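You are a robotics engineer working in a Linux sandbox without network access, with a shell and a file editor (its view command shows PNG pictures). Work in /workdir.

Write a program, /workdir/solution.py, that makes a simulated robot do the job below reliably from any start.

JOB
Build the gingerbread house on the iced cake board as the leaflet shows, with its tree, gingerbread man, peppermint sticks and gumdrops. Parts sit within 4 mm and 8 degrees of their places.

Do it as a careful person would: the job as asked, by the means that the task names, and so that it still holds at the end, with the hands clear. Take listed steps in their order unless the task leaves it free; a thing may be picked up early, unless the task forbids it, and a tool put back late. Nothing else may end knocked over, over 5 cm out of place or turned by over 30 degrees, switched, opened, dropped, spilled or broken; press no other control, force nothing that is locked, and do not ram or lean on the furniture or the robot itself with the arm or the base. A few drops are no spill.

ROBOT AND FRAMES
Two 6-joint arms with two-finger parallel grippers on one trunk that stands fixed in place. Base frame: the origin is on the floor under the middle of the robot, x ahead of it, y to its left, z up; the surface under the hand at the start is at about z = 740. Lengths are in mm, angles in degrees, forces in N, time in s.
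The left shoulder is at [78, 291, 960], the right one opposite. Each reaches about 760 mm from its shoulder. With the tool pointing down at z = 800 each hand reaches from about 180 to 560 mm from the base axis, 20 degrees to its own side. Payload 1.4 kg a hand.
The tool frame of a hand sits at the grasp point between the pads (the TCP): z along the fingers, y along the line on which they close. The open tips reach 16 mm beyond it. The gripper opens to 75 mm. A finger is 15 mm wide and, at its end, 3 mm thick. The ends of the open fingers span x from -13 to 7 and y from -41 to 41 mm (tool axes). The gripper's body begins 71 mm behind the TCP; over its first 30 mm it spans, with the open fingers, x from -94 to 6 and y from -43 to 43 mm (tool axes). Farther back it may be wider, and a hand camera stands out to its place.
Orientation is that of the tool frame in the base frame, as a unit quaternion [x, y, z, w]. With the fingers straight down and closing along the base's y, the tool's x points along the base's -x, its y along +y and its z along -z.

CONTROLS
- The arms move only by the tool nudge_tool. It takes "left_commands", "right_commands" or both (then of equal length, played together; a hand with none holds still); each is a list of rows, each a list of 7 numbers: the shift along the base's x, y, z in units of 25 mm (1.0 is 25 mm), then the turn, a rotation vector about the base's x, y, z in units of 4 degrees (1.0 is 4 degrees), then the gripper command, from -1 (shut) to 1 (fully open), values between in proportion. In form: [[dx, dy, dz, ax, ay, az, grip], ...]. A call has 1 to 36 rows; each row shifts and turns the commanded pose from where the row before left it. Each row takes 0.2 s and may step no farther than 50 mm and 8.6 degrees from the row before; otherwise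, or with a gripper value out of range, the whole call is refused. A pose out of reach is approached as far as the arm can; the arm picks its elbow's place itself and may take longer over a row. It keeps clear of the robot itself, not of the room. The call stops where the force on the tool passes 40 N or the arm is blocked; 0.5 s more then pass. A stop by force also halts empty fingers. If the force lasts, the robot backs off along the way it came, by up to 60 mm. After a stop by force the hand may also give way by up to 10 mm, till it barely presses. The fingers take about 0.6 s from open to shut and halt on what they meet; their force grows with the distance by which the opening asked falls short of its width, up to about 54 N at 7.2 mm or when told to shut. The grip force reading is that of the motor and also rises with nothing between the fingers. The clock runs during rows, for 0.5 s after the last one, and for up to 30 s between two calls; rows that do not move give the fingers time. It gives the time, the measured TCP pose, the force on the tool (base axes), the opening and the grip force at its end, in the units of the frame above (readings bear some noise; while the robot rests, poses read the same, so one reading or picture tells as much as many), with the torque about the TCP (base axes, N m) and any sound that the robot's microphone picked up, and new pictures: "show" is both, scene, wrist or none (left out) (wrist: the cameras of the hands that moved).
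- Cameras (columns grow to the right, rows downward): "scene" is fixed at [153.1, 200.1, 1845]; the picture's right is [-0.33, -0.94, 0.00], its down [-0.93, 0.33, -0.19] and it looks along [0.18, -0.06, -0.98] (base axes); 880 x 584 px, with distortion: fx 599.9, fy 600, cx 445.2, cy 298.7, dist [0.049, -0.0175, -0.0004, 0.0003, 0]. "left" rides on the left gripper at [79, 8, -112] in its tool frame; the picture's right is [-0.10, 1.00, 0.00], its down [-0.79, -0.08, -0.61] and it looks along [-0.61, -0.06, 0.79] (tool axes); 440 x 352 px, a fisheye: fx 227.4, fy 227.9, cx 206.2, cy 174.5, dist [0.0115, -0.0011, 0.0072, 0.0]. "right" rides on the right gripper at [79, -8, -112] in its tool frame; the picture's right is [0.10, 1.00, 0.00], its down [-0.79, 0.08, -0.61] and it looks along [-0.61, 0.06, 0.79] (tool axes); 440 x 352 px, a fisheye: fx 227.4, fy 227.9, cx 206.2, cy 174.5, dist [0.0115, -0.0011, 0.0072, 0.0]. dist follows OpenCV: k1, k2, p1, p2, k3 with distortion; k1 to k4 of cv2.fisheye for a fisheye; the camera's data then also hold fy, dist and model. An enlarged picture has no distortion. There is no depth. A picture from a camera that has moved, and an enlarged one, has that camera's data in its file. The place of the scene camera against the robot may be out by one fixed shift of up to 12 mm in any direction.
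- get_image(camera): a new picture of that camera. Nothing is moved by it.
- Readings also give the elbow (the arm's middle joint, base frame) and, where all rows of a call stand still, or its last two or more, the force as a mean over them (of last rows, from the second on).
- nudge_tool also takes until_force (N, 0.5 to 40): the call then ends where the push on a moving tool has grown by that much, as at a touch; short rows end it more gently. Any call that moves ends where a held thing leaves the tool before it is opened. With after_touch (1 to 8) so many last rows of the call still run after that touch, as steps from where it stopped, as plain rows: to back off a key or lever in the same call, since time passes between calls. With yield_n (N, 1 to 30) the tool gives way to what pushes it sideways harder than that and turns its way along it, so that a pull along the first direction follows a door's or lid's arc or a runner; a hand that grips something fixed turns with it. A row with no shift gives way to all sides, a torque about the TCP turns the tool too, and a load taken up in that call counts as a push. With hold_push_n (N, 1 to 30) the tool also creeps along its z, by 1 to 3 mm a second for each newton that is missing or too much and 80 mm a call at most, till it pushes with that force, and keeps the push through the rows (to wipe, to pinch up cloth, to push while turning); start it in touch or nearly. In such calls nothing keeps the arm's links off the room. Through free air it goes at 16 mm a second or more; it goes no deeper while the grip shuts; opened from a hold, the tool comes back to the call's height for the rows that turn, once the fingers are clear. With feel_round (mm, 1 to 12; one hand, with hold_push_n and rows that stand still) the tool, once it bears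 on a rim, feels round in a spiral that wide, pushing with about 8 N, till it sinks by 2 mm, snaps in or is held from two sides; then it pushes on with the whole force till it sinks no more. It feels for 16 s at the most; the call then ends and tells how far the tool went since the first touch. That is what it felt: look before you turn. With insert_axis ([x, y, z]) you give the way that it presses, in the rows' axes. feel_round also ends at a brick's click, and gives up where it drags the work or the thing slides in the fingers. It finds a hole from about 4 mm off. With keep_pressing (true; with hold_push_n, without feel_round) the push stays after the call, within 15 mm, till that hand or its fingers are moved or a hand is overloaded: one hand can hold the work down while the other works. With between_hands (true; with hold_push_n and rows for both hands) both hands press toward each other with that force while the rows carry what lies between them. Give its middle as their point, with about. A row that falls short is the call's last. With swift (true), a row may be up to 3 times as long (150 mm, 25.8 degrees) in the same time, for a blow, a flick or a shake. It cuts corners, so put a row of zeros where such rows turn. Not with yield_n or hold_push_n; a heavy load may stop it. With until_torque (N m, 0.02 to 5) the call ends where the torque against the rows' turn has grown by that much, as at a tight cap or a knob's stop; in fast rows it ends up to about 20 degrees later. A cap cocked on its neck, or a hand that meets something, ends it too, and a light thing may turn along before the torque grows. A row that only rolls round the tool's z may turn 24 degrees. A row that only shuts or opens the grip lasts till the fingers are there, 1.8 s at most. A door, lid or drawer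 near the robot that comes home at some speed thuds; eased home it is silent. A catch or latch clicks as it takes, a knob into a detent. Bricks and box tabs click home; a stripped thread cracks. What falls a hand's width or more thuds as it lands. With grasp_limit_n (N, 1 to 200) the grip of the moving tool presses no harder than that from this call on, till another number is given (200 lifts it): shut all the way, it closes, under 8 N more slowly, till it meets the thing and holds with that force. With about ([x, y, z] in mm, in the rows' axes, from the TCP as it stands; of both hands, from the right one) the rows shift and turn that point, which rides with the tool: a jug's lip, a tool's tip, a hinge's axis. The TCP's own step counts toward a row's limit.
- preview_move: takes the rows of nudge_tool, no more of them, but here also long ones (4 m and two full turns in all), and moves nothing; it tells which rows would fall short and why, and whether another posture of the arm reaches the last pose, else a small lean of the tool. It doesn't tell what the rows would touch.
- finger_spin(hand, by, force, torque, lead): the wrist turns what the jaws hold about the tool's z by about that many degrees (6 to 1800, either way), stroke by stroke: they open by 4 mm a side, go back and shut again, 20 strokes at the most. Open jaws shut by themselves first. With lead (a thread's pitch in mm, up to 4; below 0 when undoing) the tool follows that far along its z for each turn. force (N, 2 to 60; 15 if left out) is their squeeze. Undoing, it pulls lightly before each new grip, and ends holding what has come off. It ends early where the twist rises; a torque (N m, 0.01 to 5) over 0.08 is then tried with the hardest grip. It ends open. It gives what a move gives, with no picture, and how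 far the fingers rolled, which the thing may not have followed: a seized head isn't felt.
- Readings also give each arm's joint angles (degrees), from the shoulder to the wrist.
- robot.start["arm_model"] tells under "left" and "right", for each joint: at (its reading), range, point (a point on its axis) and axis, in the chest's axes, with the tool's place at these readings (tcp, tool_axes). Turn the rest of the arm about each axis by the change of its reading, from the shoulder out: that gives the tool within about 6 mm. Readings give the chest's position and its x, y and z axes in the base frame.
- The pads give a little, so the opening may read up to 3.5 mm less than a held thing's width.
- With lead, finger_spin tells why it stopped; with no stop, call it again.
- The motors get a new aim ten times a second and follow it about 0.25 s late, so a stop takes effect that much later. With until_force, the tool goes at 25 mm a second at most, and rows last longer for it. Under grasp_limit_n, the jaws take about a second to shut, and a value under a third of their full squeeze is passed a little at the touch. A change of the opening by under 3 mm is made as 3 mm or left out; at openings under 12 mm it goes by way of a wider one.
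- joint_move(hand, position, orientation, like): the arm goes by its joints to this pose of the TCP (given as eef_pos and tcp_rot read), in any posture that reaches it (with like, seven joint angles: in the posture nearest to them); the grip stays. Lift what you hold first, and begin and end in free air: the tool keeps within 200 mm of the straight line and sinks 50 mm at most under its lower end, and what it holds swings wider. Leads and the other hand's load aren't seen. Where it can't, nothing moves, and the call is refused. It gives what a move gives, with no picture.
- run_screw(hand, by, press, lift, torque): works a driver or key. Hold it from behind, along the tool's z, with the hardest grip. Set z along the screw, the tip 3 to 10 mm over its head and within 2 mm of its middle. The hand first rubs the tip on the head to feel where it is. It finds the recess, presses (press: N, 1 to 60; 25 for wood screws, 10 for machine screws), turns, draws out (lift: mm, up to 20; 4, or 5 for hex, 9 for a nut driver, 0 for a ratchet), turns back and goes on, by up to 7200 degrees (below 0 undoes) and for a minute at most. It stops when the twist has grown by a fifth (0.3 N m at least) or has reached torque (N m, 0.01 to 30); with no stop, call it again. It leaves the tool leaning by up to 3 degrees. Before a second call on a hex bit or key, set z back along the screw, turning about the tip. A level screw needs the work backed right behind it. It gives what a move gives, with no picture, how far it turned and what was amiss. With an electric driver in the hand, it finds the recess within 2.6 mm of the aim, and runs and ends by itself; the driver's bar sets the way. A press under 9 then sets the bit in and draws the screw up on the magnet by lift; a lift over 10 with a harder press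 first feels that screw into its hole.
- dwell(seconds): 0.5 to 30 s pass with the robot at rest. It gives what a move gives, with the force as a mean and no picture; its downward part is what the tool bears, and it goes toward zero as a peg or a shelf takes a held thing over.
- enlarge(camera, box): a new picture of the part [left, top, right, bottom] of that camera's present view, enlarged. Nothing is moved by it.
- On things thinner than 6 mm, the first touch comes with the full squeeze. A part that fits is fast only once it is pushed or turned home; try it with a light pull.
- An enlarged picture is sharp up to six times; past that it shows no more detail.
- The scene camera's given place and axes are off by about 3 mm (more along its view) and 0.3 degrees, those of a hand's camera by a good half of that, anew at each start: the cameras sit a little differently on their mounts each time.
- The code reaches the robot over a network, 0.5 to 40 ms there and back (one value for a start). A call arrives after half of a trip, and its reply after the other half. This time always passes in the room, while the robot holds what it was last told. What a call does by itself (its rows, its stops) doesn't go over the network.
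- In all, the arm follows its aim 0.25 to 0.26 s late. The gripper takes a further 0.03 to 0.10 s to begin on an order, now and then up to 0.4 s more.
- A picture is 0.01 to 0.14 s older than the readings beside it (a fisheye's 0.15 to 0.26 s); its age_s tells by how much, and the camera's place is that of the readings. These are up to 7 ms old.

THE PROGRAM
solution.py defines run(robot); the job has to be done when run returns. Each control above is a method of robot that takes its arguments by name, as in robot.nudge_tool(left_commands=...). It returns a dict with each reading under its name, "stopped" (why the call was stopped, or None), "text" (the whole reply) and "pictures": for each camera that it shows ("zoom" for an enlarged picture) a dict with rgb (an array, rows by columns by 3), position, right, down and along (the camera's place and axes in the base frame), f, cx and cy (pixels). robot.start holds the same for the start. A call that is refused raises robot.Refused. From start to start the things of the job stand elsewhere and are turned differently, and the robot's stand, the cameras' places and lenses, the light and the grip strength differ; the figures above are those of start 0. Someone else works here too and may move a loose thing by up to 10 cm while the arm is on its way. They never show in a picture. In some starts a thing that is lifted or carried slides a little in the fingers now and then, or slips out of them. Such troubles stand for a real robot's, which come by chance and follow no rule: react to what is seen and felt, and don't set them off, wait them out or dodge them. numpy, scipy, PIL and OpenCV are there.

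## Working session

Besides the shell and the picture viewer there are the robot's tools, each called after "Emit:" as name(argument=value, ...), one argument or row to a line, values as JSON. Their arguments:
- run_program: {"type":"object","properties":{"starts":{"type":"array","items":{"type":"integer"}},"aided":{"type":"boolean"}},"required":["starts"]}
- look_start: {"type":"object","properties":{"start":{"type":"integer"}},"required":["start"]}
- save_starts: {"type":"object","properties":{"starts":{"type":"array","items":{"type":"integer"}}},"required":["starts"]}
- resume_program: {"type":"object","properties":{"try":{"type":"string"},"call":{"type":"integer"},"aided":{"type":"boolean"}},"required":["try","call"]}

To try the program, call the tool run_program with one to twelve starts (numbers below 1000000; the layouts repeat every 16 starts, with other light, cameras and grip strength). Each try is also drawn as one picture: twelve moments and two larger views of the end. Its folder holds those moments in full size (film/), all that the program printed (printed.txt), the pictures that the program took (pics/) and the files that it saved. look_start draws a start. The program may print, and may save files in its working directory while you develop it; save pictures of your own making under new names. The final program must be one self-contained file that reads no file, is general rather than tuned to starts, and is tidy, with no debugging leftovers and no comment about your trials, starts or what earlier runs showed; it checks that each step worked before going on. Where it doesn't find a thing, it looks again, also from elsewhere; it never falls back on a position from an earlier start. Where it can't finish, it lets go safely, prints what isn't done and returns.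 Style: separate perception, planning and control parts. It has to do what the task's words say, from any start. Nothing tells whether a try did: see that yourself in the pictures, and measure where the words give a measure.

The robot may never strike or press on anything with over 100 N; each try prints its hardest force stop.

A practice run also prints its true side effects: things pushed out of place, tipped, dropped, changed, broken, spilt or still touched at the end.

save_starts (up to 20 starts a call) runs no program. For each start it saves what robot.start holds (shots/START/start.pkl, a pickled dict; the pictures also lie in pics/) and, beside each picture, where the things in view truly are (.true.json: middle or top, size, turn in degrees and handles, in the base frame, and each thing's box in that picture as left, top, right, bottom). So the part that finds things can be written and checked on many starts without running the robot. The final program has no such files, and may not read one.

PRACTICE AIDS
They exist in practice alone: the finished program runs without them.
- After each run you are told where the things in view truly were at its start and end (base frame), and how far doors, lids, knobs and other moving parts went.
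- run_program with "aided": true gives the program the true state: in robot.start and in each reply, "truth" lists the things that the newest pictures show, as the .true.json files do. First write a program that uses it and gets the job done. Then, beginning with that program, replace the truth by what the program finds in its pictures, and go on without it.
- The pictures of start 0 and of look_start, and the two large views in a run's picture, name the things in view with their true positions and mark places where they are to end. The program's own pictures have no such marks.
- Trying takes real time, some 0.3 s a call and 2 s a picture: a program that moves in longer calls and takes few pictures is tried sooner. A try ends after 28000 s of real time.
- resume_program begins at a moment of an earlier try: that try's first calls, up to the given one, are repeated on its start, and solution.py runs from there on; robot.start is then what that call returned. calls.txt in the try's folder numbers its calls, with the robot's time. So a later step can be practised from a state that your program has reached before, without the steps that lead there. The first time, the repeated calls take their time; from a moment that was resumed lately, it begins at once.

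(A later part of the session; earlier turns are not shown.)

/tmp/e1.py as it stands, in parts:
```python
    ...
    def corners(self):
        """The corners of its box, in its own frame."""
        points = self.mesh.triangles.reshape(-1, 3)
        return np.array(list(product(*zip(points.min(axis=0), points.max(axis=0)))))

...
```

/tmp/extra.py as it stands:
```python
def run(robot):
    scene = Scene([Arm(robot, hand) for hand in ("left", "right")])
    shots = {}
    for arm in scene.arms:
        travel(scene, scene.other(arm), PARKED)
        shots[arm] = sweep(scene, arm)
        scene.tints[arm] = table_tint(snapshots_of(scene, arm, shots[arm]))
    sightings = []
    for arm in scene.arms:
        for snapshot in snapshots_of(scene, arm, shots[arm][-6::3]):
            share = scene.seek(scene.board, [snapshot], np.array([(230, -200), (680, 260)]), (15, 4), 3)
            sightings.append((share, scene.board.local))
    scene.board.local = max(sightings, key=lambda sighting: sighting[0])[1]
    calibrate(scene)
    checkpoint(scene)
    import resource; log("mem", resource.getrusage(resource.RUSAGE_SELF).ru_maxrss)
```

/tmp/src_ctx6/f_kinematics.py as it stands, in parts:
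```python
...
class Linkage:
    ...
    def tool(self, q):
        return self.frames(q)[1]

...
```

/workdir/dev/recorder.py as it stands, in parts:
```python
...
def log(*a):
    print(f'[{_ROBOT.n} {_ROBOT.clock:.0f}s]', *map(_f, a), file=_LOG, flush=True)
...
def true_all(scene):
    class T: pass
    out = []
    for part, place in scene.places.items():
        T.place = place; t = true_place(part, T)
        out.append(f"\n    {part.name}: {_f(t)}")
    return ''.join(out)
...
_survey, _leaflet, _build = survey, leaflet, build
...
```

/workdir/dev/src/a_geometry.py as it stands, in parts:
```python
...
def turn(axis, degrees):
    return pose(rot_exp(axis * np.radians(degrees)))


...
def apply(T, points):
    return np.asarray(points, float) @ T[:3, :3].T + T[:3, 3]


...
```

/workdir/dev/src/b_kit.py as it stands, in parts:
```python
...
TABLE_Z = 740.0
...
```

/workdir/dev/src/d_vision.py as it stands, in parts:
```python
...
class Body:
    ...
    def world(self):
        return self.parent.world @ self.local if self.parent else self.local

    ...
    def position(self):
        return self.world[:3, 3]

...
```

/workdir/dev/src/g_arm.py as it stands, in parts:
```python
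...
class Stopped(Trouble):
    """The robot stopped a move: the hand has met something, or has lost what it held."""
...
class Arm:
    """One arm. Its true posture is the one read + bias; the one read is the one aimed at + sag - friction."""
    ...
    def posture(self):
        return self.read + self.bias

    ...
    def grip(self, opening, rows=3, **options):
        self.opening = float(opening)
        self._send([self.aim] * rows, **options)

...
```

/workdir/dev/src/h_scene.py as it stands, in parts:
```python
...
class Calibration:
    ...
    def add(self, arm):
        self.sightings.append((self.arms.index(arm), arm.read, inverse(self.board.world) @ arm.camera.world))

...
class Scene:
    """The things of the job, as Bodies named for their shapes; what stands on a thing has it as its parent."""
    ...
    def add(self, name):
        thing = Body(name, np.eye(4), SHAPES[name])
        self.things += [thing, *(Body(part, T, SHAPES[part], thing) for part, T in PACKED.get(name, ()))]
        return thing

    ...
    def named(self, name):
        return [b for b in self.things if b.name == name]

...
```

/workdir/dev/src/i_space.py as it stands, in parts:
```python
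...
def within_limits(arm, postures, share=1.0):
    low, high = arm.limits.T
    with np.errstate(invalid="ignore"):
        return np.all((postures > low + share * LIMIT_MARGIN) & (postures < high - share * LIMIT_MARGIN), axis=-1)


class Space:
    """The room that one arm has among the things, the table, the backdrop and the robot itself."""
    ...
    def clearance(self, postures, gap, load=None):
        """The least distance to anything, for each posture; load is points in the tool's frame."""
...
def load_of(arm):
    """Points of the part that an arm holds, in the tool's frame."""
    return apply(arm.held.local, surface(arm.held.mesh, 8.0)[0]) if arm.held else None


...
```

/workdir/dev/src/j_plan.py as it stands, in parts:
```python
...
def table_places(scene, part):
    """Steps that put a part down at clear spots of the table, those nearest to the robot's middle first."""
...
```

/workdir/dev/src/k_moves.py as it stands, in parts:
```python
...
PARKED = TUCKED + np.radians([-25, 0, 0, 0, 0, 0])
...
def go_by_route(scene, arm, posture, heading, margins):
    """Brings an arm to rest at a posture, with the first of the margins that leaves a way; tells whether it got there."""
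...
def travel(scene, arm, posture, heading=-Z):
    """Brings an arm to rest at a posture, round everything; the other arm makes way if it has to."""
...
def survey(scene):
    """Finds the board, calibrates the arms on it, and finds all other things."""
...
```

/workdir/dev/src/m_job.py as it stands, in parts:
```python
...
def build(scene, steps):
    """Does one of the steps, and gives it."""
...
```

```bash
cd /workdir/dev; cat > /tmp/exp.py <<'EOF'
_pick = pick
_dropped = set()
def _true(name):
    t = _ROBOT.truth; t = t['things'] if isinstance(t, dict) else t
    return [(x['centre'], x['yaw'], x['tilt']) for x in t if name in x['name']]
def pick(scene, transfer, least):
    part, arm = transfer.part, transfer.arm
    log("PICK", part.name, "lies", part.lies, apply(part.world, part.corners().mean(axis=0)), part.upright, "TRUE", _true(part.name))
    _pick(scene, transfer, least)
    if part.name in _dropped or part.name == "yellow gumdrop": return
    _dropped.add(part.name)
    rng = np.random.default_rng(int(abs(_ROBOT.start['left_eef_pos'][0]) * 10) + len(_dropped))
    goal = scene.board.world
    for _ in range(60):
        T = arm.tool.world.copy(); T[:2, 3] += rng.uniform(0, 0.8) * (goal - T)[:2, 3]; T[2, 3] = TABLE_Z + rng.uniform(40, 90) + transfer.grasp.local[2, 3]
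        T = T @ turn([X, Y][rng.integers(2)], rng.choice([-35, 35]))
        q = arm.linkage.posture(T)
        if within_limits(arm, q) and Space(scene, arm).clearance(q, 40, load_of(arm))[0] > 15 and go_by_route(scene, arm, q, -Z, (12,)): break
    log("DROP", part.name, part.position, part.upright)
    arm.grip(transfer.grasp.width + 20)
    raise Stopped("dropped")
def _run(robot):
    scene = Scene([Arm(robot, hand) for hand in ("left", "right")])
    survey(scene)
    groups = _leaflet()
    y = scene.named("yellow gumdrop")[0]
    jobs = [groups[9]] * int(y.position[0] < 215) + [groups[11], groups[12][:1], None]
    for steps in jobs:
        try:
            build(scene, steps or table_places(scene, scene.named("chimney")[0])[:1])
        except Trouble as trouble:
            log("GIVEN UP", trouble)
    for arm in scene.arms:
        with suppress(Trouble):
            travel(scene, arm, PARKED)
    log("DONE", true_all(scene))
EOF
cat build.py | head -40; ./py build.py /tmp/exp.py; ./py lint.py
```

```text
"""build.py [final | extra.py]: joins src/*.py into /workdir/solution.py"""
import sys,glob,re
arg=sys.argv[1] if len(sys.argv)>1 else ''
parts=[]
for f in sorted(glob.glob('/workdir/dev/src/?_*.py')):
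    s=open(f).read(); s=re.sub(r'^from [a-z]_\w+ import \*\n+','',s,flags=re.M); parts.append(s.strip('\n'))
s='\n\n\n'.join(parts)+'\n'
if arg=='final':
    s=re.sub(r'^\s*log\(.*\n','',s,flags=re.M); s=re.sub(r'^.*# DEV\n','',s,flags=re.M)
else:
    if arg: s+='\n\n'+open(arg).read()
    s+=open('/workdir/dev/recorder.py').read()
open('/workdir/solution.py','w').write(s); compile(s,'solution.py','exec'); print(len(s.splitlines()),'lines')
2716 lines
undefined []
unused []
long lines 
```

```bash
cd /workdir/dev; sed -i 's/^def _run(robot)/def run(robot)/' /tmp/exp.py; ./py build.py /tmp/exp.py; wc src/* | tail -1; grep -c "^$" /workdir/solution.py; grep -n "^def \|^class " /workdir/solution.py | awk -F: '{print $2}' | sort | uniq -d | head
```

```text
2716 lines
  2554  15953 132164 total
457
def build(scene, steps)
def leaflet()
def pick(scene, transfer, least)
def run(robot)
def survey(scene)
```

Emit:
run_program(
  starts=[49,51,52,53,58],
  aided=true,
)

```text
start 49: the program ran to its end; ended at 713 s after 375 calls; force stops 0; side effects: none; picture: runs/047_start49/film.png
truly, at the start (base frame, mm): iced cake board middle [377.0, 40.0, 752.0], turned -180.0 degrees; gingerbread wall middle [242.0, 285.0, 779.0], turned -100.0 degrees; doorway gable middle [345.0, 267.0, 801.0], turned -100.0 degrees; tree half middle [346.0, 465.0, 789.0], turned -98.0 degrees; gingerbread roof middle [294.0, -177.0, 752.0], turned -2.0 degrees; gingerbread wall middle [294.0, 276.0, 779.0], turned -100.0 degrees; window gable middle [396.0, 258.0, 801.0], turned -100.0 degrees; tree half middle [398.0, 458.0, 789.0], turned -98.0 degrees; gingerbread roof middle [415.0, -214.0, 752.0], turned -8.0 degrees; gingerbread door cookie middle [243.0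, 479.0, 773.0], turned -98.0 degrees; gingerbread man middle [295.0, 472.0, 778.0], turned -98.0 degrees; gingerbread chimney middle [509.0, -389.0, 763.0], turned -37.0 degrees; peppermint stick middle [516.0, -195.0, 775.0], turned -92.0 degrees; peppermint stick middle [515.0, -235.0, 775.0], turned -92.0 degrees; red gumdrop middle [506.0, -110.0, 750.0], turned 9.0 degrees; green gumdrop middle [360.0, -387.0, 750.0], turned -98.0 degrees
truly, at the end (base frame, mm): iced cake board middle [377.0, 40.0, 752.0], turned -180.0 degrees; gingerbread wall middle [242.0, 285.0, 779.0], turned -100.0 degrees; doorway gable middle [345.0, 267.0, 801.0], turned -100.0 degrees; tree half middle [346.0, 465.0, 789.0], turned -98.0 degrees; gingerbread roof middle [294.0, -177.0, 752.0], turned -2.0 degrees; gingerbread wall middle [294.0, 276.0, 779.0], turned -100.0 degrees; window gable middle [396.0, 258.0, 801.0], turned -100.0 degrees; tree half middle [398.0, 458.0, 789.0], turned -98.0 degrees; gingerbread roof middle [415.0, -214.0, 752.0], turned -8.0 degrees; gingerbread door cookie middle [243.0, 479.0, 773.0], turned -98.0 degrees; gingerbread man middle [295.0, 472.0, 778.0], turned -98.0 degrees; gingerbread chimney middle [509.0, -389.0, 763.0], turned -37.0 degrees; peppermint stick middle [366.0, -96.0, 744.0], turned -96.0 degrees; peppermint stick middle [432.0, 130.0, 781.0], turned -40.0 degrees; red gumdrop middle [328.0, 114.0, 759.0], turned -88.0 degrees; green gumdrop middle [360.0, -387.0, 750.0], turned -98.0 degrees

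start 51: the program ran to its end; ended at 490 s after 267 calls; force stops 0; side effects: none; picture: runs/047_start51/film.png
truly, at the start (base frame, mm): iced cake board middle [440.0, 10.0, 752.0], turned 19.0 degrees; gingerbread wall middle [350.0, 251.0, 779.0], turned -92.0 degrees; doorway gable middle [454.0, 247.0, 801.0], turned -92.0 degrees; tree half middle [511.0, 416.0, 789.0], turned -88.0 degrees; gingerbread roof middle [310.0, -223.0, 752.0], turned -5.0 degrees; gingerbread wall middle [402.0, 249.0, 779.0], turned -92.0 degrees; window gable middle [506.0, 245.0, 801.0], turned -92.0 degrees; tree half middle [563.0, 417.0, 789.0], turned -88.0 degrees; gingerbread roof middle [450.0, -230.0, 752.0], turned 12.0 degrees; gingerbread door cookie middle [407.0, 413.0, 773.0], turned -88.0 degrees; gingerbread man middle [459.0, 414.0, 778.0], turned -88.0 degrees; gingerbread chimney middle [367.0, -375.0, 763.0], turned 1.0 degrees; peppermint stick middle [573.0, -220.0, 775.0], turned -78.0 degrees; peppermint stick middle [582.0, -259.0, 775.0], turned -78.0 degrees; red gumdrop middle [455.0, -343.0, 750.0], turned 17.0 degrees; green gumdrop middle [474.0, -429.0, 750.0], turned -95.0 degrees
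truly, at the end (base frame, mm): iced cake board middle [440.0, 10.0, 752.0], turned 19.0 degrees; gingerbread wall middle [350.0, 251.0, 779.0], turned -92.0 degrees; doorway gable middle [454.0, 247.0, 801.0], turned -92.0 degrees; tree half middle [511.0, 416.0, 789.0], turned -88.0 degrees; gingerbread roof middle [310.0, -223.0, 752.0], turned -5.0 degrees; gingerbread wall middle [402.0, 249.0, 779.0], turned -92.0 degrees; window gable middle [506.0, 245.0, 801.0], turned -92.0 degrees; tree half middle [563.0, 417.0, 789.0], turned -88.0 degrees; gingerbread roof middle [450.0, -230.0, 752.0], turned 12.0 degrees; gingerbread door cookie middle [407.0, 413.0, 773.0], turned -88.0 degrees; gingerbread man middle [459.0, 414.0, 778.0], turned -88.0 degrees; gingerbread chimney middle [397.0, -141.0, 759.0], turned 18.0 degrees; peppermint stick middle [515.0, -119.0, 745.0], turned -153.0 degrees; peppermint stick middle [416.0, -92.0, 781.0], turned -24.0 degrees; red gumdrop middle [447.0, -209.0, 756.0], turned 2.0 degrees; green gumdrop middle [474.0, -429.0, 750.0], turned -95.0 degrees

start 52: the program ran to its end; ended at 715 s after 391 calls; force stops 0; side effects: none; picture: runs/047_start52/film.png
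truly, at the start (base frame, mm): iced cake board middle [311.0, 23.0, 752.0], turned -1.0 degrees; gingerbread wall middle [186.0, 248.0, 779.0], turned -89.0 degrees; doorway gable middle [290.0, 249.0, 801.0], turned -89.0 degrees; tree half middle [400.0, 388.0, 789.0], turned -93.0 degrees; gingerbread roof middle [213.0, -225.0, 752.0], turned -7.0 degrees; gingerbread wall middle [238.0, 248.0, 779.0], turned -89.0 degrees; window gable middle [342.0, 250.0, 801.0], turned -89.0 degrees; tree half middle [452.0, 386.0, 789.0], turned -93.0 degrees; gingerbread roof middle [302.0, -438.0, 752.0], turned -22.0 degrees; gingerbread door cookie middle [296.0, 394.0, 773.0], turned -93.0 degrees; gingerbread man middle [348.0, 391.0, 778.0], turned -93.0 degrees; gingerbread chimney middle [410.0, -316.0, 763.0], turned -163.0 degrees; peppermint stick middle [414.0, -139.0, 775.0], turned -124.0 degrees; peppermint stick middle [392.0, -173.0, 775.0], turned -124.0 degrees; red gumdrop middle [404.0, -257.0, 750.0], turned 30.0 degrees; green gumdrop middle [333.0, -306.0, 750.0], turned 132.0 degrees
truly, at the end (base frame, mm): iced cake board middle [311.0, 23.0, 752.0], turned -1.0 degrees; gingerbread wall middle [186.0, 248.0, 779.0], turned -89.0 degrees; doorway gable middle [290.0, 249.0, 801.0], turned -89.0 degrees; tree half middle [400.0, 388.0, 789.0], turned -93.0 degrees; gingerbread roof middle [213.0, -225.0, 752.0], turned -7.0 degrees; gingerbread wall middle [238.0, 248.0, 779.0], turned -89.0 degrees; window gable middle [342.0, 250.0, 801.0], turned -89.0 degrees; tree half middle [452.0, 386.0, 789.0], turned -93.0 degrees; gingerbread roof middle [302.0, -438.0, 752.0], turned -22.0 degrees; gingerbread door cookie middle [296.0, 394.0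, 773.0], turned -93.0 degrees; gingerbread man middle [348.0, 391.0, 778.0], turned -93.0 degrees; gingerbread chimney middle [381.0, -206.0, 763.0], turned 177.0 degrees; peppermint stick middle [364.0, -129.0, 745.0], turned 91.0 degrees; peppermint stick middle [253.0, -65.0, 781.0], turned -161.0 degrees; red gumdrop middle [358.0, -51.0, 759.0], turned 7.0 degrees; green gumdrop middle [333.0, -306.0, 750.0], turned 132.0 degrees

start 53: the program ran to its end; ended at 1133 s after 606 calls; force stops 0; side effects: none; picture: runs/047_start53/film.png
truly, at the start (base frame, mm): iced cake board middle [357.0, 11.0, 752.0], turned -95.0 degrees; gingerbread wall middle [207.0, 240.0, 779.0], turned -90.0 degrees; doorway gable middle [311.0, 240.0, 801.0], turned -90.0 degrees; tree half middle [347.0, 400.0, 789.0], turned -117.0 degrees; gingerbread roof middle [244.0, -274.0, 752.0], turned -1.0 degrees; gingerbread wall middle [259.0, 240.0, 779.0], turned -90.0 degrees; window gable middle [363.0, 240.0, 801.0], turned -90.0 degrees; tree half middle [393.0, 376.0, 789.0], turned -117.0 degrees; gingerbread roof middle [363.0, -267.0, 752.0], turned -4.0 degrees; gingerbread door cookie middle [255.0, 448.0, 773.0], turned -117.0 degrees; gingerbread man middle [301.0, 424.0, 778.0], turned -117.0 degrees; gingerbread chimney middle [466.0, -346.0, 763.0], turned 35.0 degrees; peppermint stick middle [473.0, -213.0, 775.0], turned -77.0 degrees; peppermint stick middle [482.0, -252.0, 775.0], turned -77.0 degrees; red gumdrop middle [478.0, -455.0, 750.0], turned 166.0 degrees; green gumdrop middle [329.0, -444.0, 750.0], turned 172.0 degrees
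truly, at the end (base frame, mm): iced cake board middle [357.0, 11.0, 752.0], turned -95.0 degrees; gingerbread wall middle [207.0, 240.0, 779.0], turned -90.0 degrees; doorway gable middle [311.0, 240.0, 801.0], turned -90.0 degrees; tree half middle [347.0, 400.0, 789.0], turned -117.0 degrees; gingerbread roof middle [244.0, -274.0, 752.0], turned -1.0 degrees; gingerbread wall middle [259.0, 240.0, 779.0], turned -90.0 degrees; window gable middle [363.0, 240.0, 801.0], turned -90.0 degrees; tree half middle [393.0, 376.0, 789.0], turned -117.0 degrees; gingerbread roof middle [363.0, -267.0, 752.0], turned -4.0 degrees; gingerbread door cookie middle [255.0, 448.0, 773.0], turned -117.0 degrees; gingerbread man middle [301.0, 424.0, 778.0], turned -117.0 degrees; gingerbread chimney middle [399.0, -157.0, 757.0], turned 35.0 degrees; peppermint stick middle [457.0, -209.0, 761.0], turned 12.0 degrees; peppermint stick middle [273.0, 74.0, 781.0], turned 165.0 degrees; red gumdrop middle [279.0, -31.0, 759.0], turned -177.0 degrees; green gumdrop middle [329.0, -444.0, 750.0], turned 172.0 degrees

start 58: the program ran to its end; ended at 635 s after 340 calls; force stops 0; side effects: none; picture: runs/047_start58/film.png
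truly, at the start (base frame, mm): iced cake board middle [420.0, 118.0, 752.0], turned 89.0 degrees; gingerbread wall middle [245.0, 344.0, 779.0], turned -88.0 degrees; doorway gable middle [349.0, 348.0, 801.0], turned -88.0 degrees; tree half middle [396.0, 506.0, 789.0], turned -123.0 degrees; gingerbread roof middle [283.0, -249.0, 752.0], turned 176.0 degrees; gingerbread wall middle [297.0, 346.0, 779.0], turned -88.0 degrees; window gable middle [401.0, 350.0, 801.0], turned -88.0 degrees; tree half middle [439.0, 477.0, 789.0], turned -123.0 degrees; gingerbread roof middle [398.0, -147.0, 752.0], turned 4.0 degrees; gingerbread door cookie middle [308.0, 563.0, 773.0], turned -123.0 degrees; gingerbread man middle [352.0, 534.0, 778.0], turned -123.0 degrees; gingerbread chimney middle [493.0, -321.0, 763.0], turned 81.0 degrees; peppermint stick middle [510.0, -75.0, 775.0], turned -92.0 degrees; peppermint stick middle [509.0, -115.0, 775.0], turned -92.0 degrees; red gumdrop middle [273.0, -113.0, 750.0], turned -62.0 degrees; green gumdrop middle [243.0, 69.0, 750.0], turned -86.0 degrees
truly, at the end (base frame, mm): iced cake board middle [420.0, 118.0, 752.0], turned 89.0 degrees; gingerbread wall middle [245.0, 344.0, 779.0], turned -88.0 degrees; doorway gable middle [349.0, 348.0, 801.0], turned -88.0 degrees; tree half middle [396.0, 506.0, 789.0], turned -123.0 degrees; gingerbread roof middle [283.0, -249.0, 752.0], turned 176.0 degrees; gingerbread wall middle [297.0, 346.0, 779.0], turned -88.0 degrees; window gable middle [401.0, 350.0, 801.0], turned -88.0 degrees; tree half middle [439.0, 477.0, 789.0], turned -123.0 degrees; gingerbread roof middle [398.0, -147.0, 752.0], turned 4.0 degrees; gingerbread door cookie middle [308.0, 563.0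, 773.0], turned -123.0 degrees; gingerbread man middle [352.0, 534.0, 778.0], turned -123.0 degrees; gingerbread chimney middle [472.0, -96.0, 763.0], turned 46.0 degrees; peppermint stick middle [440.0, 15.0, 755.0], turned 142.0 degrees; peppermint stick middle [508.0, 61.0, 781.0], turned -92.0 degrees; red gumdrop middle [495.0, 164.0, 759.0], turned -55.0 degrees; green gumdrop middle [243.0, 69.0, 750.0], turned -86.0 degrees
```

```bash
cd /workdir/runs; for s in 49 51; do echo == $s; awk '/STATE/{f=1} f' 047_start$s/log.txt | grep -v "creep\|hover\| board (\|moved\|scattered\|STATE" | cut -c1-210; done
```

```text
== 49
[79 158s] PLAN red gumdrop right 2.50 0 20.00 [-0.0 0.0 -1.0 0.0 -0.0 20.5] 
[79 158s] PICK red gumdrop lies False [511.8 -100.8 749.5] [-0.0 0.0 1.0] TRUE (((506.00,-110.00,750.00),9.00,0))
[82 172s]   look red gumdrop (29,0.81) (29,0.81) hand [0.4 0.1 0.4] thing [0.1 4.0 0.0] 0.40
[84 180s]   look red gumdrop (35,0.85) (35,0.85) hand [0.1 -0.1 0.2] thing [-0.5 0.1 0.0] 0.00
[86 183s]   look red gumdrop (32,0.80) (32,0.80) hand [-0.2 0.4 0.4] thing [0.3 -0.0 0.0] 0.00
[105 195s]   look red gumdrop (23,0.53) (23,0.53) hand [-0.6 0.1 -0.7] thing [0.0 -0.1 -0.0] 0.00
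[105 195s]   down [-0.9 0.1 -0.4] 39.90 0.10
[106 198s]   gripped 18.80 4.50
[111 203s]   lifted 18.80 5.10
[112 203s]   in hand (17,0.46) [-0.1 0.7 0.7 -0.0 -0.1 -0.0]
[113 207s] DROP red gumdrop [498.8 -68.8 783.8] [-0.6 -0.1 0.8]
[114 208s] TROUBLE Stopped dropped
[119 216s] seek red gumdrop ((1.00,504,-71,0,2),(0.92,504,-62,90,0),(0.85,507,-65,60,0),(0.85,513,-77,-30,0),(0.85,511,-72,15,0),(0.77,495,-74,-150,0)) 9
[127 242s] seek red gumdrop ((0.99,503,-69,-1,2),(0.59,499,-77,-108,0),(0.59,499,-76,-108,0),(0.58,510,-71,-45,0),(0.58,498,-76,-121,0),(0.56,504,-63,88,0)) 29
[127 242s] PLAN red gumdrop right 2.60 0 20.00 [-0.0 0.2 -1.0 0.3 -1.2 20.4] 
[127 242s] PICK red gumdrop lies False [502.6 -69.2 749.5] [-0.0 -0.0 1.0] TRUE (((498.00,-82.00,750.00),11.00,0))
[131 268s]   look red gumdrop (35,0.88) (35,0.88) hand [-0.0 -0.0 0.3] thing [-0.1 -0.7 0.0] 0.30
[133 271s]   look red gumdrop (37,0.90) (37,0.90) hand [-0.1 -0.1 -0.3] thing [-0.2 -0.4 -0.0] 0.00
[135 274s]   look red gumdrop (35,0.81) (35,0.81) hand [0.4 -0.0 -0.6] thing [-0.1 0.3 -0.0] 0.00
[140 276s]   look red gumdrop (19,0.44) (19,0.44) hand [0.6 0.3 -0.4] thing [0.0 0.1 -0.0] 0.00
[140 276s]   down [1.1 0.9 -0.4] 39.90 0.10
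[141 279s]   gripped 18.50 4.60
[147 285s]   lifted 18.50 4.40
[148 285s]   in hand (26,0.70) [0.1 -0.5 -0.6 0.5 0.0 -0.0]
[184 319s]   SET red gumdrop [-0.2 -0.4 0.5 0.2 -0.2 -0.0] (24,0.83) TRUE ([0.5 -1.0 -0.5],2,0)
[185 321s] PLAN stick right 1.80 0 20.00 [-0.0 -0.7 -0.7 0.0 4.9 52.9] 
[185 321s] PICK stick lies False [522.6 -189.0 775.0] [-0.0 0.0 1.0] TRUE (((516.00,-195.00,775.00),-92.00,0),((515.00,-235.00,775.00),-92.00,0))
[187 330s]   look stick (153,0.92) (42,0.88) hand [-0.2 -0.7 -0.6] thing [6.2 -2.5 -0.0] 0.60
[189 333s]   look stick (190,0.88) (45,0.90) hand [-0.7 -0.2 -1.3] thing [0.9 -1.8 -0.0] 0.00
[191 336s]   look stick (224,0.85) (58,0.89) hand [-0.5 -0.1 0.1] thing [0.1 0.3 -0.0] 0.10
[196 339s]   look stick (237,0.85) (61,0.88) hand [-0.8 0.2 -0.2] thing [-0.0 0.1 -0.0] 0.00
[196 339s]   down [-0.2 -0.0 0.6] 28.70 0.00
[197 341s]   gripped 7.30 22.10
[202 346s]   lifted 7.30 22.40
[203 346s]   in hand (27,0.48) [0.2 -0.3 0.0 0.6 0.0 -0.0]
[204 350s] DROP stick [499.4 -86.5 824.3] [-0.6 0.0 0.8]
[205 351s] TROUBLE Stopped dropped
[210 361s] seek stick ((0.86,347,-86,-169,0),(0.86,348,-88,-134,0),(0.76,406,-97,174,0),(0.76,416,-92,-159,0),(0.67,344,-83,173,0),(0.67,409,-87,-38,0)) 25
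[218 383s] seek stick ((0.86,407,-93,171,0),(0.85,338,-91,169,0),(0.84,344,-91,171,0),(0.84,346,-91,173,0),(0.84,407,-92,177,0),(0.83,339,-90,166,0)) 25
[218 383s] PLAN stick right 1.70 0 20.00 [-0.0 -0.7 -0.7 0.0 4.9 52.9] 
[218 383s] PICK stick lies False [526.2 -221.9 775.0] [-0.0 0.0 1.0] TRUE (((366.00,-96.00,744.00),-96.00,90),((515.00,-235.00,775.00),-92.00,0))
[220 393s]   look stick (94,0.94) (42,0.88) hand [1.2 0.2 1.7] thing [-1.8 2.9 0.0] 0.60
[222 396s]   look stick (129,0.89) (37,0.73) hand [-0.9 -0.1 -2.1] thing [0.5 -3.3 -0.0] 0.00
[224 399s]   look stick (138,0.84) (41,0.63) hand [-0.6 -0.1 0.1] thing [0.1 0.3 -0.0] 0.10
[229 402s]   look stick (163,0.95) (62,0.91) hand [-0.5 -0.5 0.6] thing [0.1 0.1 0.0] 0.10
[229 402s]   down [1.3 -0.6 0.7] 30.40 0.10
[230 405s]   gripped 8.60 12.90
[235 409s]   lifted 8.60 12.90
[236 409s]   in hand (52,0.85) [-0.2 0.2 0.0 -0.7 -0.0 0.0]
[274 452s]   SET stick [0.3 -0.8 0.3 -0.7 0.3 -0.1] (85,0.83) TRUE ([1.8 0.8 0.0],-40,0)
[275 454s] PLAN chimney right 1.30 0 20.00 [0.0 0.4 -0.9 -0.0 -3.0 45.3] 
[275 454s] PICK chimney lies False [524.4 -384.1 763.5] [0.0 -0.0 1.0] TRUE (((509.00,-389.00,763.00),-37.00,0))
[278 468s] seek chimney ((0.00,519,-385,60,2),(0.00,519,-377,135,2),(0.00,523,-389,0,2)) 3
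[278 468s]   look chimney (2,0.06) (2,0.06) hand [-0.7 -3.6 0.6] thing [29.0 -0.9 0.0] 83.10
[278 468s] TROUBLE Lost lost sight of the chimney
[283 476s] seek chimney ((0.00,606,-370,30,2),(0.00,598,-366,135,2),(0.00,610,-370,105,2),(0.00,614,-374,0,2),(0.00,602,-370,75,2),(0.00,602,-362,165,2)) 10
[284 476s] seek chimney ((0.00,606,-370,30,2),(0.00,606,-370,75,2),(0.00,606,-370,150,2),(0.00,614,-374,0,2),(0.00,598,-370,105,2),(0.00,630,-370,150,2)) 10
[285 476s] seek chimney ((0.00,602,-370,75,2),(0.00,602,-370,165,2),(0.00,606,-370,30,2),(0.00,610,-370,0,2),(0.00,598,-370,105,2),(0.00,602,-366,135,2)) 10
[286 476s] seek chimney ((0.00,606,-370,75,2),(0.00,602,-370,165,2),(0.00,614,-370,15,2),(0.00,610,-370,105,2),(0.00,602,-366,135,2),(0.00,606,-370,45,2)) 10
[287 476s] seek chimney ((0.34,520,-380,-44,2),(0.33,523,-378,139,2),(0.32,519,-380,-41,2),(0.30,520,-379,148,2),(0.26,520,-379,147,2),(0.24,520,-380,-33,2)) 34
[289 486s] seek chimney ((0.21,522,-370,59,2),(0.20,523,-373,149,2),(0.09,521,-375,31,2),(0.08,521,-374,120,2),(0.00,518,-370,0,2),(0.00,602,-362,165,2)) 10
[290 486s] seek chimney ((0.38,520,-378,-45,2),(0.35,520,-380,-41,2),(0.30,521,-376,-33,2),(0.28,521,-377,135,2),(0.27,520,-380,-33,2),(0.26,521,-371,58,2)) 34
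[292 493s] seek chimney ((0.12,195,-312,59,2),(0.07,204,-435,1,2),(0.05,201,-319,30,2),(0.00,195,-318,0,2),(0.00,200,-314,90,2),(0.00,198,-312,135,2)) 10
[294 498s] seek chimney ((0.44,189,-323,2,2),(0.44,187,-318,-178,2),(0.39,187,-322,91,2),(0.38,183,-320,169,2),(0.36,186,-321,3,2),(0.35,187,-321,-88,2)) 34
[296 504s] seek chimney ((0.13,462,-21,59,2),(0.12,463,-20,166,2),(0.11,471,-25,1,2),(0.09,471,-27,90,2),(0.00,582,-50,15,2),(0.00,582,-50,90,2)) 10
[298 509s] seek chimney ((0.52,442,-2,-94,2),(0.50,443,0,2,2),(0.47,443,1,92,2),(0.45,445,-3,-4,2),(0.44,446,-2,2,2),(0.43,443,-3,-85,2)) 34
[300 515s] seek chimney ((0.20,191,-168,31,2),(0.18,198,-27,15,2),(0.17,190,-151,58,2),(0.11,188,-89,31,2),(0.10,191,-86,1,2),(0.00,196,-150,0,2)) 10
[302 520s] seek chimney ((0.43,448,38,-87,2),(0.38,459,32,92,2),(0.36,456,33,92,2),(0.33,457,30,86,2),(0.33,460,30,2,2),(0.31,450,31,3,2)) 34
[304 526s] seek chimney ((1.00,279,3,-148,2),(0.83,282,12,3,2),(0.56,279,17,-72,2),(0.55,282,16,125,2),(0.44,279,13,-12,2),(0.43,284,16,18,2)) 31
[304 526s] PLAN chimney right 0.10 0 20.00 [0.0 0.0 -1.0 -0.0 0.0 46.0] 
[304 526s] PICK chimney lies False [279.3 2.7 763.5] [0.0 -0.0 1.0] TRUE (((509.00,-389.00,763.00),-37.00,0))
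[307 540s] seek chimney ((0.16,273,21,136,2),(0.09,299,24,0,2),(0.00,266,26,0,2)) 3
[307 540s]   look chimney (5,0.20) (5,0.20) hand [1.7 1.1 0.7] thing [18.6 8.1 0.0] 72.30
[307 540s] TROUBLE Lost lost sight of the chimney
[312 552s] seek chimney ((0.22,186,25,105,2),(0.16,200,3,166,2),(0.14,193,3,0,2),(0.12,192,2,60,2),(0.09,192,2,31,2),(0.08,189,16,135,2)) 10
[313 552s] seek chimney ((0.48,179,-2,-97,2),(0.47,182,1,-174,2),(0.44,180,2,-109,2),(0.42,183,7,78,2),(0.42,178,1,-178,2),(0.40,179,0,13,2)) 34
[314 552s] seek chimney ((0.44,178,0,79,2),(0.41,177,2,0,2),(0.41,176,0,-1,2),(0.39,176,1,177,2),(0.39,177,1,-177,2),(0.38,180,2,-112,2)) 34
[315 552s] seek chimney ((0.17,190,3,2,2),(0.14,190,1,135,2),(0.10,191,-1,30,2),(0.09,188,17,76,2),(0.04,195,-109,60,2),(0.02,202,24,44,2)) 10
[317 564s] seek chimney ((0.12,534,-146,76,2),(0.06,536,-148,135,2),(0.03,536,-144,45,2),(0.00,546,-58,45,2),(0.00,546,-58,15,2),(0.00,546,-58,135,2)) 10
[318 564s] seek chimney ((0.23,179,279,30,2),(0.19,180,274,106,2),(0.19,184,261,75,2),(0.17,183,266,165,2),(0.15,182,274,0,2),(0.16,184,266,135,2)) 10
[320 570s] seek chimney ((0.50,400,281,101,2),(0.47,409,285,72,2),(0.40,399,281,104,2),(0.39,401,288,150,2),(0.25,414,284,45,2),(0.25,298,28,103,2)) 34
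[322 575s] seek chimney ((0.06,200,-140,31,2),(0.05,198,-113,32,2),(0.02,196,-150,60,2),(0.02,196,-114,90,2),(0.02,199,-122,0,2),(0.02,196,-118,60,2)) 10
[324 580s] seek chimney ((1.00,526,-379,139,2),(0.86,528,-375,149,2),(0.85,525,-380,-42,2),(0.53,516,-374,59,2),(0.41,516,-373,165,2),(0.47,524,-378,57,2)) 18
[324 580s] PLAN chimney right 2.20 0 20.00 [0.0 0.5 -0.9 -0.0 -3.5 45.1] 
[324 580s] PICK chimney lies False [525.9 -379.4 763.5] [0.0 -0.0 1.0] TRUE (((509.00,-389.00,763.00),-37.00,0))
[326 587s] seek chimney ((0.00,517,-388,60,2),(0.00,517,-384,30,2),(0.00,521,-384,120,2)) 3
[326 587s]   look chimney (1,0.50) (1,0.50) hand [0.2 2.0 0.5] thing [-19.1 -15.8 0.0] 77.00
[326 587s] TROUBLE Lost lost sight of the chimney
[331 596s] seek chimney ((0.00,604,-369,135,2),(0.00,604,-369,165,2),(0.00,604,-369,0,2),(0.00,600,-369,105,2),(0.00,628,-369,30,2),(0.00,604,-369,60,2)) 10
[332 596s] seek chimney ((0.00,604,-373,0,2),(0.00,600,-369,105,2),(0.00,604,-369,135,2),(0.00,608,-369,165,2),(0.00,604,-369,60,2),(0.00,600,-369,30,2)) 10
[333 596s] seek chimney ((0.00,604,-373,0,2),(0.00,604,-369,120,2),(0.00,608,-369,165,2),(0.00,604,-369,60,2),(0.00,604,-369,30,2),(0.00,628,-373,0,2)) 10
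[334 596s] seek chimney ((0.00,610,-370,15,2),(0.00,630,-370,165,2),(0.00,610,-370,105,2),(0.00,614,-370,45,2),(0.00,610,-370,75,2),(0.00,634,-370,0,2)) 10
[336 603s] seek chimney ((0.48,519,-381,-32,2),(0.46,519,-381,140,2),(0.45,518,-380,145,2),(0.44,517,-381,-36,2),(0.42,519,-381,-40,2),(0.41,519,-380,144,2)) 34
[338 610s] seek chimney ((0.46,519,-380,-32,2),(0.46,519,-381,-39,2),(0.46,519,-381,-36,2),(0.46,520,-380,148,2),(0.45,519,-378,145,2),(0.42,518,-381,-43,2)) 34
[340 616s] seek chimney ((0.46,519,-380,-32,2),(0.46,519,-381,-39,2),(0.46,519,-381,-36,2),(0.46,520,-380,148,2),(0.45,519,-378,145,2),(0.42,518,-381,-43,2)) 34
[342 623s] seek chimney ((0.18,197,-448,15,2),(0.08,197,-314,119,2),(0.07,200,-440,136,2),(0.06,199,-432,105,2),(0.04,205,-436,45,2),(0.00,200,-318,75,2)) 10
[344 627s] seek chimney ((0.14,195,-314,121,2),(0.09,194,-315,31,2),(0.09,202,-317,-1,2),(0.07,198,-294,44,2),(0.05,202,-317,150,2),(0.05,196,-324,59,2)) 10
[346 633s] seek chimney ((0.55,457,-5,-88,2),(0.45,456,-6,-88,2),(0.41,459,-3,-179,2),(0.38,459,-12,93,2),(0.36,458,-5,13,2),(0.36,458,-1,18,2)) 34
[348 637s] seek chimney ((1.00,387,14,-179,2),(0.75,385,12,-165,2),(0.67,384,14,-134,2),(0.60,383,18,76,2),(0.57,383,11,-78,2),(0.50,385,23,165,2)) 19
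[348 637s] PLAN chimney right 0.20 0 20.00 [0.1 0.0 -1.0 -0.6 0.0 46.0] 
[348 637s] PICK chimney lies False [386.6 14.5 763.5] [-0.0 0.0 1.0] TRUE (((509.00,-389.00,763.00),-37.00,0))
[350 643s] seek chimney ((0.00,390,9,90,2),(0.00,390,13,15,2),(0.00,394,-7,120,2)) 3
[350 643s]   look chimney (17,0.61) (17,0.61) hand [-1.7 0.0 -0.3] thing [-12.2 -4.7 -0.0] 91.10
[350 643s] TROUBLE Lost lost sight of the chimney
[355 651s] seek chimney ((0.24,463,13,166,2),(0.21,461,12,16,2),(0.20,474,22,43,2),(0.20,456,17,75,2),(0.18,469,17,104,2),(0.14,477,17,75,2)) 10
[356 651s] seek chimney ((0.21,461,12,18,2),(0.18,469,17,103,2),(0.18,469,37,0,2),(0.15,463,13,166,2),(0.08,481,15,31,2),(0.08,475,38,135,2)) 10
[357 651s] seek chimney ((0.40,459,17,83,2),(0.36,459,11,111,2),(0.33,461,17,174,2),(0.33,459,19,87,2),(0.33,458,21,-93,2),(0.29,461,18,96,2)) 34
[358 651s] seek chimney ((0.67,285,18,-150,2),(0.60,285,18,135,2),(0.60,285,18,133,2),(0.52,282,19,-109,2),(0.50,282,23,152,2),(0.50,279,19,122,2)) 34
[358 651s] PLAN chimney right 0.10 0 20.00 [0.0 0.0 -1.0 -0.0 0.0 46.0] 
[358 651s] PICK chimney lies False [285.4 17.8 763.5] [-0.0 -0.0 1.0] TRUE (((509.00,-389.00,763.00),-37.00,0))
[361 670s] seek chimney ((0.00,268,41,45,2),(0.00,272,37,0,2),(0.00,264,41,75,2)) 3
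[361 670s]   look chimney (2,0.11) (2,0.11) hand [-0.4 1.9 -0.1] thing [-7.2 11.5 -0.0] 16.60
[361 670s] TROUBLE Lost lost sight of the chimney
[366 681s] seek chimney ((0.42,181,11,2,2),(0.42,182,15,-178,2),(0.41,181,12,2,2),(0.38,180,13,-166,2),(0.38,178,12,-11,2),(0.37,178,13,169,2)) 34
[367 681s] seek chimney ((0.44,181,11,3,2),(0.42,179,11,11,2),(0.40,179,12,-170,2),(0.40,180,11,81,2),(0.38,182,11,8,2),(0.38,182,14,-177,2)) 34
[368 681s] seek chimney ((0.39,179,11,-169,2),(0.38,182,11,5,2),(0.36,177,11,0,2),(0.36,178,11,2,2),(0.36,182,13,-177,2),(0.36,177,8,-89,2)) 34
[369 681s] seek chimney ((0.38,177,12,177,2),(0.36,178,11,2,2),(0.36,177,12,-179,2),(0.35,177,12,-176,2),(0.34,177,10,5,2),(0.34,176,9,-89,2)) 34
[371 693s] seek chimney ((0.17,295,31,163,2),(0.07,537,-148,45,2),(0.07,477,8,134,2),(0.07,477,13,60,2),(0.06,474,14,30,2),(0.04,538,-147,75,2)) 10
[373 698s] seek chimney ((0.83,202,247,94,2),(0.83,197,252,-25,2),(0.75,200,252,154,2),(0.75,206,252,139,2),(0.71,199,250,64,2),(0.71,201,248,93,2)) 34
[373 698s] GIVEN UP the chimney is out of reach
[375 712s] DONE 
    red gumdrop: ([0.5 -1.0 -0.5],2,0)
    stick: ([1.8 0.8 0.0],-40,0)
== 51
[80 168s] PLAN red gumdrop right 2.80 0 20.00 [0.2 0.1 -1.0 -1.6 -0.9 20.3] 
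[80 168s] PICK red gumdrop lies False [457.0 -336.1 749.5] [0.0 -0.0 1.0] TRUE (((455.00,-343.00,750.00),17.00,0))
[82 177s]   look red gumdrop (35,0.90) (35,0.90) hand [0.6 0.0 2.3] thing [0.5 -0.1 0.0] 0.30
[84 180s]   look red gumdrop (42,0.98) (42,0.98) hand [0.7 0.1 1.8] thing [0.9 0.1 0.0] 0.00
[86 182s]   look red gumdrop (43,0.96) (43,0.96) hand [0.1 -0.3 0.1] thing [-0.1 0.2 0.0] 0.00
[91 186s]   look red gumdrop (38,0.84) (38,0.84) hand [-0.1 0.5 -0.8] thing [0.1 -0.1 -0.0] 0.00
[91 186s]   down [0.4 -0.1 -1.1] 39.90 0.20
[92 188s]   gripped 18.60 3.00
[98 194s]   lifted 18.60 2.70
[99 194s]   in hand (28,0.65) [0.0 0.1 -0.0 -0.1 -0.4 0.0]
[100 198s] DROP red gumdrop [447.1 -199.6 820.7] [-0.2 0.5 0.8]
[101 199s] TROUBLE Stopped dropped
[105 203s] seek red gumdrop ((0.43,347,-166,0,2),(0.25,336,-198,-180,0),(0.23,339,-180,150,0),(0.06,356,-199,-30,0),(0.00,345,-186,0,2),(0.00,345,-242,0,2)) 20
[106 203s] seek red gumdrop ((0.43,346,-166,0,2),(0.00,345,-186,0,2),(0.00,345,-242,0,2),(0.00,369,-186,0,2),(0.00,345,-210,0,2),(0.00,369,-242,0,2)) 20
[107 203s] seek red gumdrop ((0.00,345,-186,0,2),(0.00,345,-246,0,2),(0.00,345,-162,0,2),(0.00,369,-186,0,2),(0.00,345,-222,0,2),(0.00,369,-162,0,2)) 20
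[109 210s] seek red gumdrop ((0.43,481,-216,0,2),(0.00,346,-194,0,2),(0.00,346,-166,0,2),(0.00,474,-190,0,2),(0.00,470,-166,0,2),(0.00,370,-186,0,2)) 20
[110 210s] seek red gumdrop ((0.43,481,-216,0,2),(0.00,474,-190,0,2),(0.00,470,-166,0,2),(0.00,494,-158,0,2),(0.00,498,-190,0,2),(0.00,470,-142,0,2)) 20
[112 216s] seek red gumdrop ((0.44,463,-170,-120,0),(0.43,474,-163,15,0),(0.40,464,-163,135,0),(0.18,467,-152,60,0),(0.17,461,-160,165,0),(0.00,346,-166,0,2)) 44
[114 222s] seek red gumdrop ((0.07,476,-180,-60,0),(0.00,470,-166,0,2),(0.00,494,-170,0,2),(0.00,474,-142,0,2),(0.00,470,-118,0,2),(0.00,470,-94,0,2)) 20
[116 228s] seek red gumdrop ((0.00,290,-570,0,2),(0.00,290,-546,0,2),(0.00,290,-522,0,2),(0.00,290,-498,0,2),(0.00,290,-474,0,2),(0.00,290,-450,0,2)) 20
[118 235s] seek red gumdrop ((0.04,350,-147,0,2),(0.03,231,-138,0,2),(0.00,348,-170,0,2),(0.00,232,-170,0,2),(0.00,232,18,0,2),(0.00,316,-158,0,2)) 20
[120 242s] seek red gumdrop ((0.16,474,-443,0,2),(0.16,472,-404,0,2),(0.15,465,-443,180,0),(0.14,462,-404,180,0),(0.00,470,-570,0,2),(0.00,470,-546,0,2)) 20
[122 249s] seek red gumdrop ((0.00,290,30,0,2),(0.00,290,54,0,2),(0.00,290,78,0,2),(0.00,290,102,0,2),(0.00,290,126,0,2),(0.00,290,150,0,2)) 20
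[124 257s] seek red gumdrop ((1.00,511,261,90,0),(0.75,521,265,45,0),(0.60,513,273,-90,0),(0.57,514,268,0,2),(0.57,515,273,75,0),(0.44,510,275,-135,0)) 30
[128 269s] seek red gumdrop ((0.52,511,244,1,0),(0.29,493,239,-180,0),(0.23,503,234,0,2),(0.00,486,236,0,2),(0.00,486,260,0,2),(0.00,486,284,0,2)) 32
[128 269s] GIVEN UP the red gumdrop is out of reach
[129 271s] PLAN stick right 1.00 0 20.00 [0.3 0.1 -0.9 -2.3 -0.6 54.6] 
[129 271s] PICK stick lies False [570.9 -211.6 775.0] [-0.0 0.0 1.0] TRUE (((573.00,-220.00,775.00),-78.00,0),((582.00,-259.00,775.00),-78.00,0))
[131 278s]   look stick (134,0.92) (2,0.25) hand [-1.2 0.5 3.1] thing [-0.7 4.3 0.0] 0.10
[133 280s]   look stick (130,0.94) (4,0.36) hand [-0.9 0.3 2.4] thing [-0.3 1.3 0.0] 0.10
[135 283s]   look stick (127,0.91) (0,0.00) hand [-0.2 0.0 0.4] thing [0.0 0.0 0.0] 0.00
[154 298s]   look stick (112,0.85) (0,0.00) hand [-0.1 -0.4 -1.1] thing [0.1 -0.0 -0.0] 0.10
[154 298s]   down [0.2 -0.5 -1.4] 30.60 0.00
[155 300s]   gripped 8.10 19.70
[160 305s]   lifted 8.40 19.70
[161 305s]   in hand (5,0.83) [-0.5 0.1 0.0 -0.0 -0.0 -0.0]
[162 310s] DROP stick [507.2 -92.8 800.6] [0.3 -0.5 0.8]
[163 311s] TROUBLE Stopped dropped
[167 315s] seek stick ((0.96,527,-133,131,0)) 1
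[175 338s] seek stick ((0.81,501,-83,-49,0),(0.80,500,-80,-52,0),(0.80,531,-138,-38,0),(0.80,529,-137,-36,0),(0.79,501,-85,-47,0),(0.79,532,-140,-41,0)) 25
[175 338s] PLAN stick right 1.30 0 20.00 [-0.3 0.2 -0.9 2.1 -1.2 54.6] 
[175 338s] PICK stick lies False [585.6 -248.3 775.0] [0.0 0.0 1.0] TRUE (((515.00,-119.00,745.00),-153.00,90),((583.00,-259.00,775.00),-79.00,0))
[177 353s]   look stick (146,0.97) (4,0.44) hand [-0.8 -0.2 2.2] thing [0.2 1.2 0.0] 1.00
[179 361s]   look stick (150,0.96) (7,0.54) hand [-0.9 0.0 2.5] thing [0.1 -0.2 0.0] 0.10
[181 364s]   look stick (137,0.93) (8,0.47) hand [0.3 0.4 -0.6] thing [-0.1 -0.2 -0.0] 0.10
[186 367s]   look stick (133,0.93) (9,0.50) hand [0.1 -0.5 0.5] thing [0.1 0.0 0.0] 0.00
[186 367s]   down [0.1 -0.7 1.1] 30.30 0.00
[187 370s]   gripped 8.70 11.60
[193 375s]   lifted 8.70 11.80
[194 375s]   in hand (9,0.75) [0.3 -0.1 0.0 -0.8 1.3 -0.0]
[231 409s]   SET stick [0.6 1.1 1.3 0.3 -0.8 0.0] (42,0.78) TRUE ([0.2 1.2 0.0],-43,0)
[232 410s] PLAN chimney right 0.00 0 20.00 [0.0 0.0 -1.0 -0.0 0.0 46.0] 
[232 410s] PICK chimney lies False [369.0 -369.6 763.5] [0.0 0.0 1.0] TRUE (((367.00,-375.00,763.00),1.00,0))
[234 415s] seek chimney ((0.95,374,-369,3,2)) 1
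[234 415s]   look chimney (36,0.97) (36,0.97) hand [-0.1 0.0 0.0] thing [4.7 -0.2 0.0] 0.20
[236 418s]   look chimney (39,0.91) (39,0.91) hand [-0.2 -0.1 0.2] thing [-0.7 0.2 0.0] 0.00
[238 420s]   look chimney (52,0.95) (52,0.95) hand [-0.5 -0.2 -0.7] thing [-0.3 0.1 -0.0] 0.00
[243 424s]   look chimney (54,0.92) (54,0.92) hand [1.4 0.2 -0.5] thing [0.2 -0.0 -0.0] 0.10
[243 424s]   down [1.5 0.3 -0.5] 49.80 0.00
[244 426s]   gripped 28.80 4.90
[250 432s]   lifted 28.80 5.10
[251 432s]   in hand (59,0.91) [0.6 -0.0 -1.6 -0.5 0.8 -0.0]
[252 436s] DROP chimney [406.2 -158.5 791.7] [0.0 -0.6 0.8]
[253 437s] TROUBLE Stopped dropped
[257 441s] seek chimney ((0.81,405,-156,-166,1),(0.81,405,-157,-163,1),(0.74,408,-153,-161,1),(0.73,408,-155,-159,1),(0.67,394,-120,14,1),(0.65,402,-157,-170,1)) 102
[265 463s] seek chimney ((0.54,406,-162,-162,1),(0.54,406,-161,-161,1),(0.48,407,-166,-162,1),(0.48,410,-166,-159,1),(0.46,404,-161,120,0),(0.45,403,-156,-169,1)) 84
[265 463s] GIVEN UP the chimney is out of reach
[267 490s] DONE 
    stick: ([0.2 1.2 0.0],-43,0)
```

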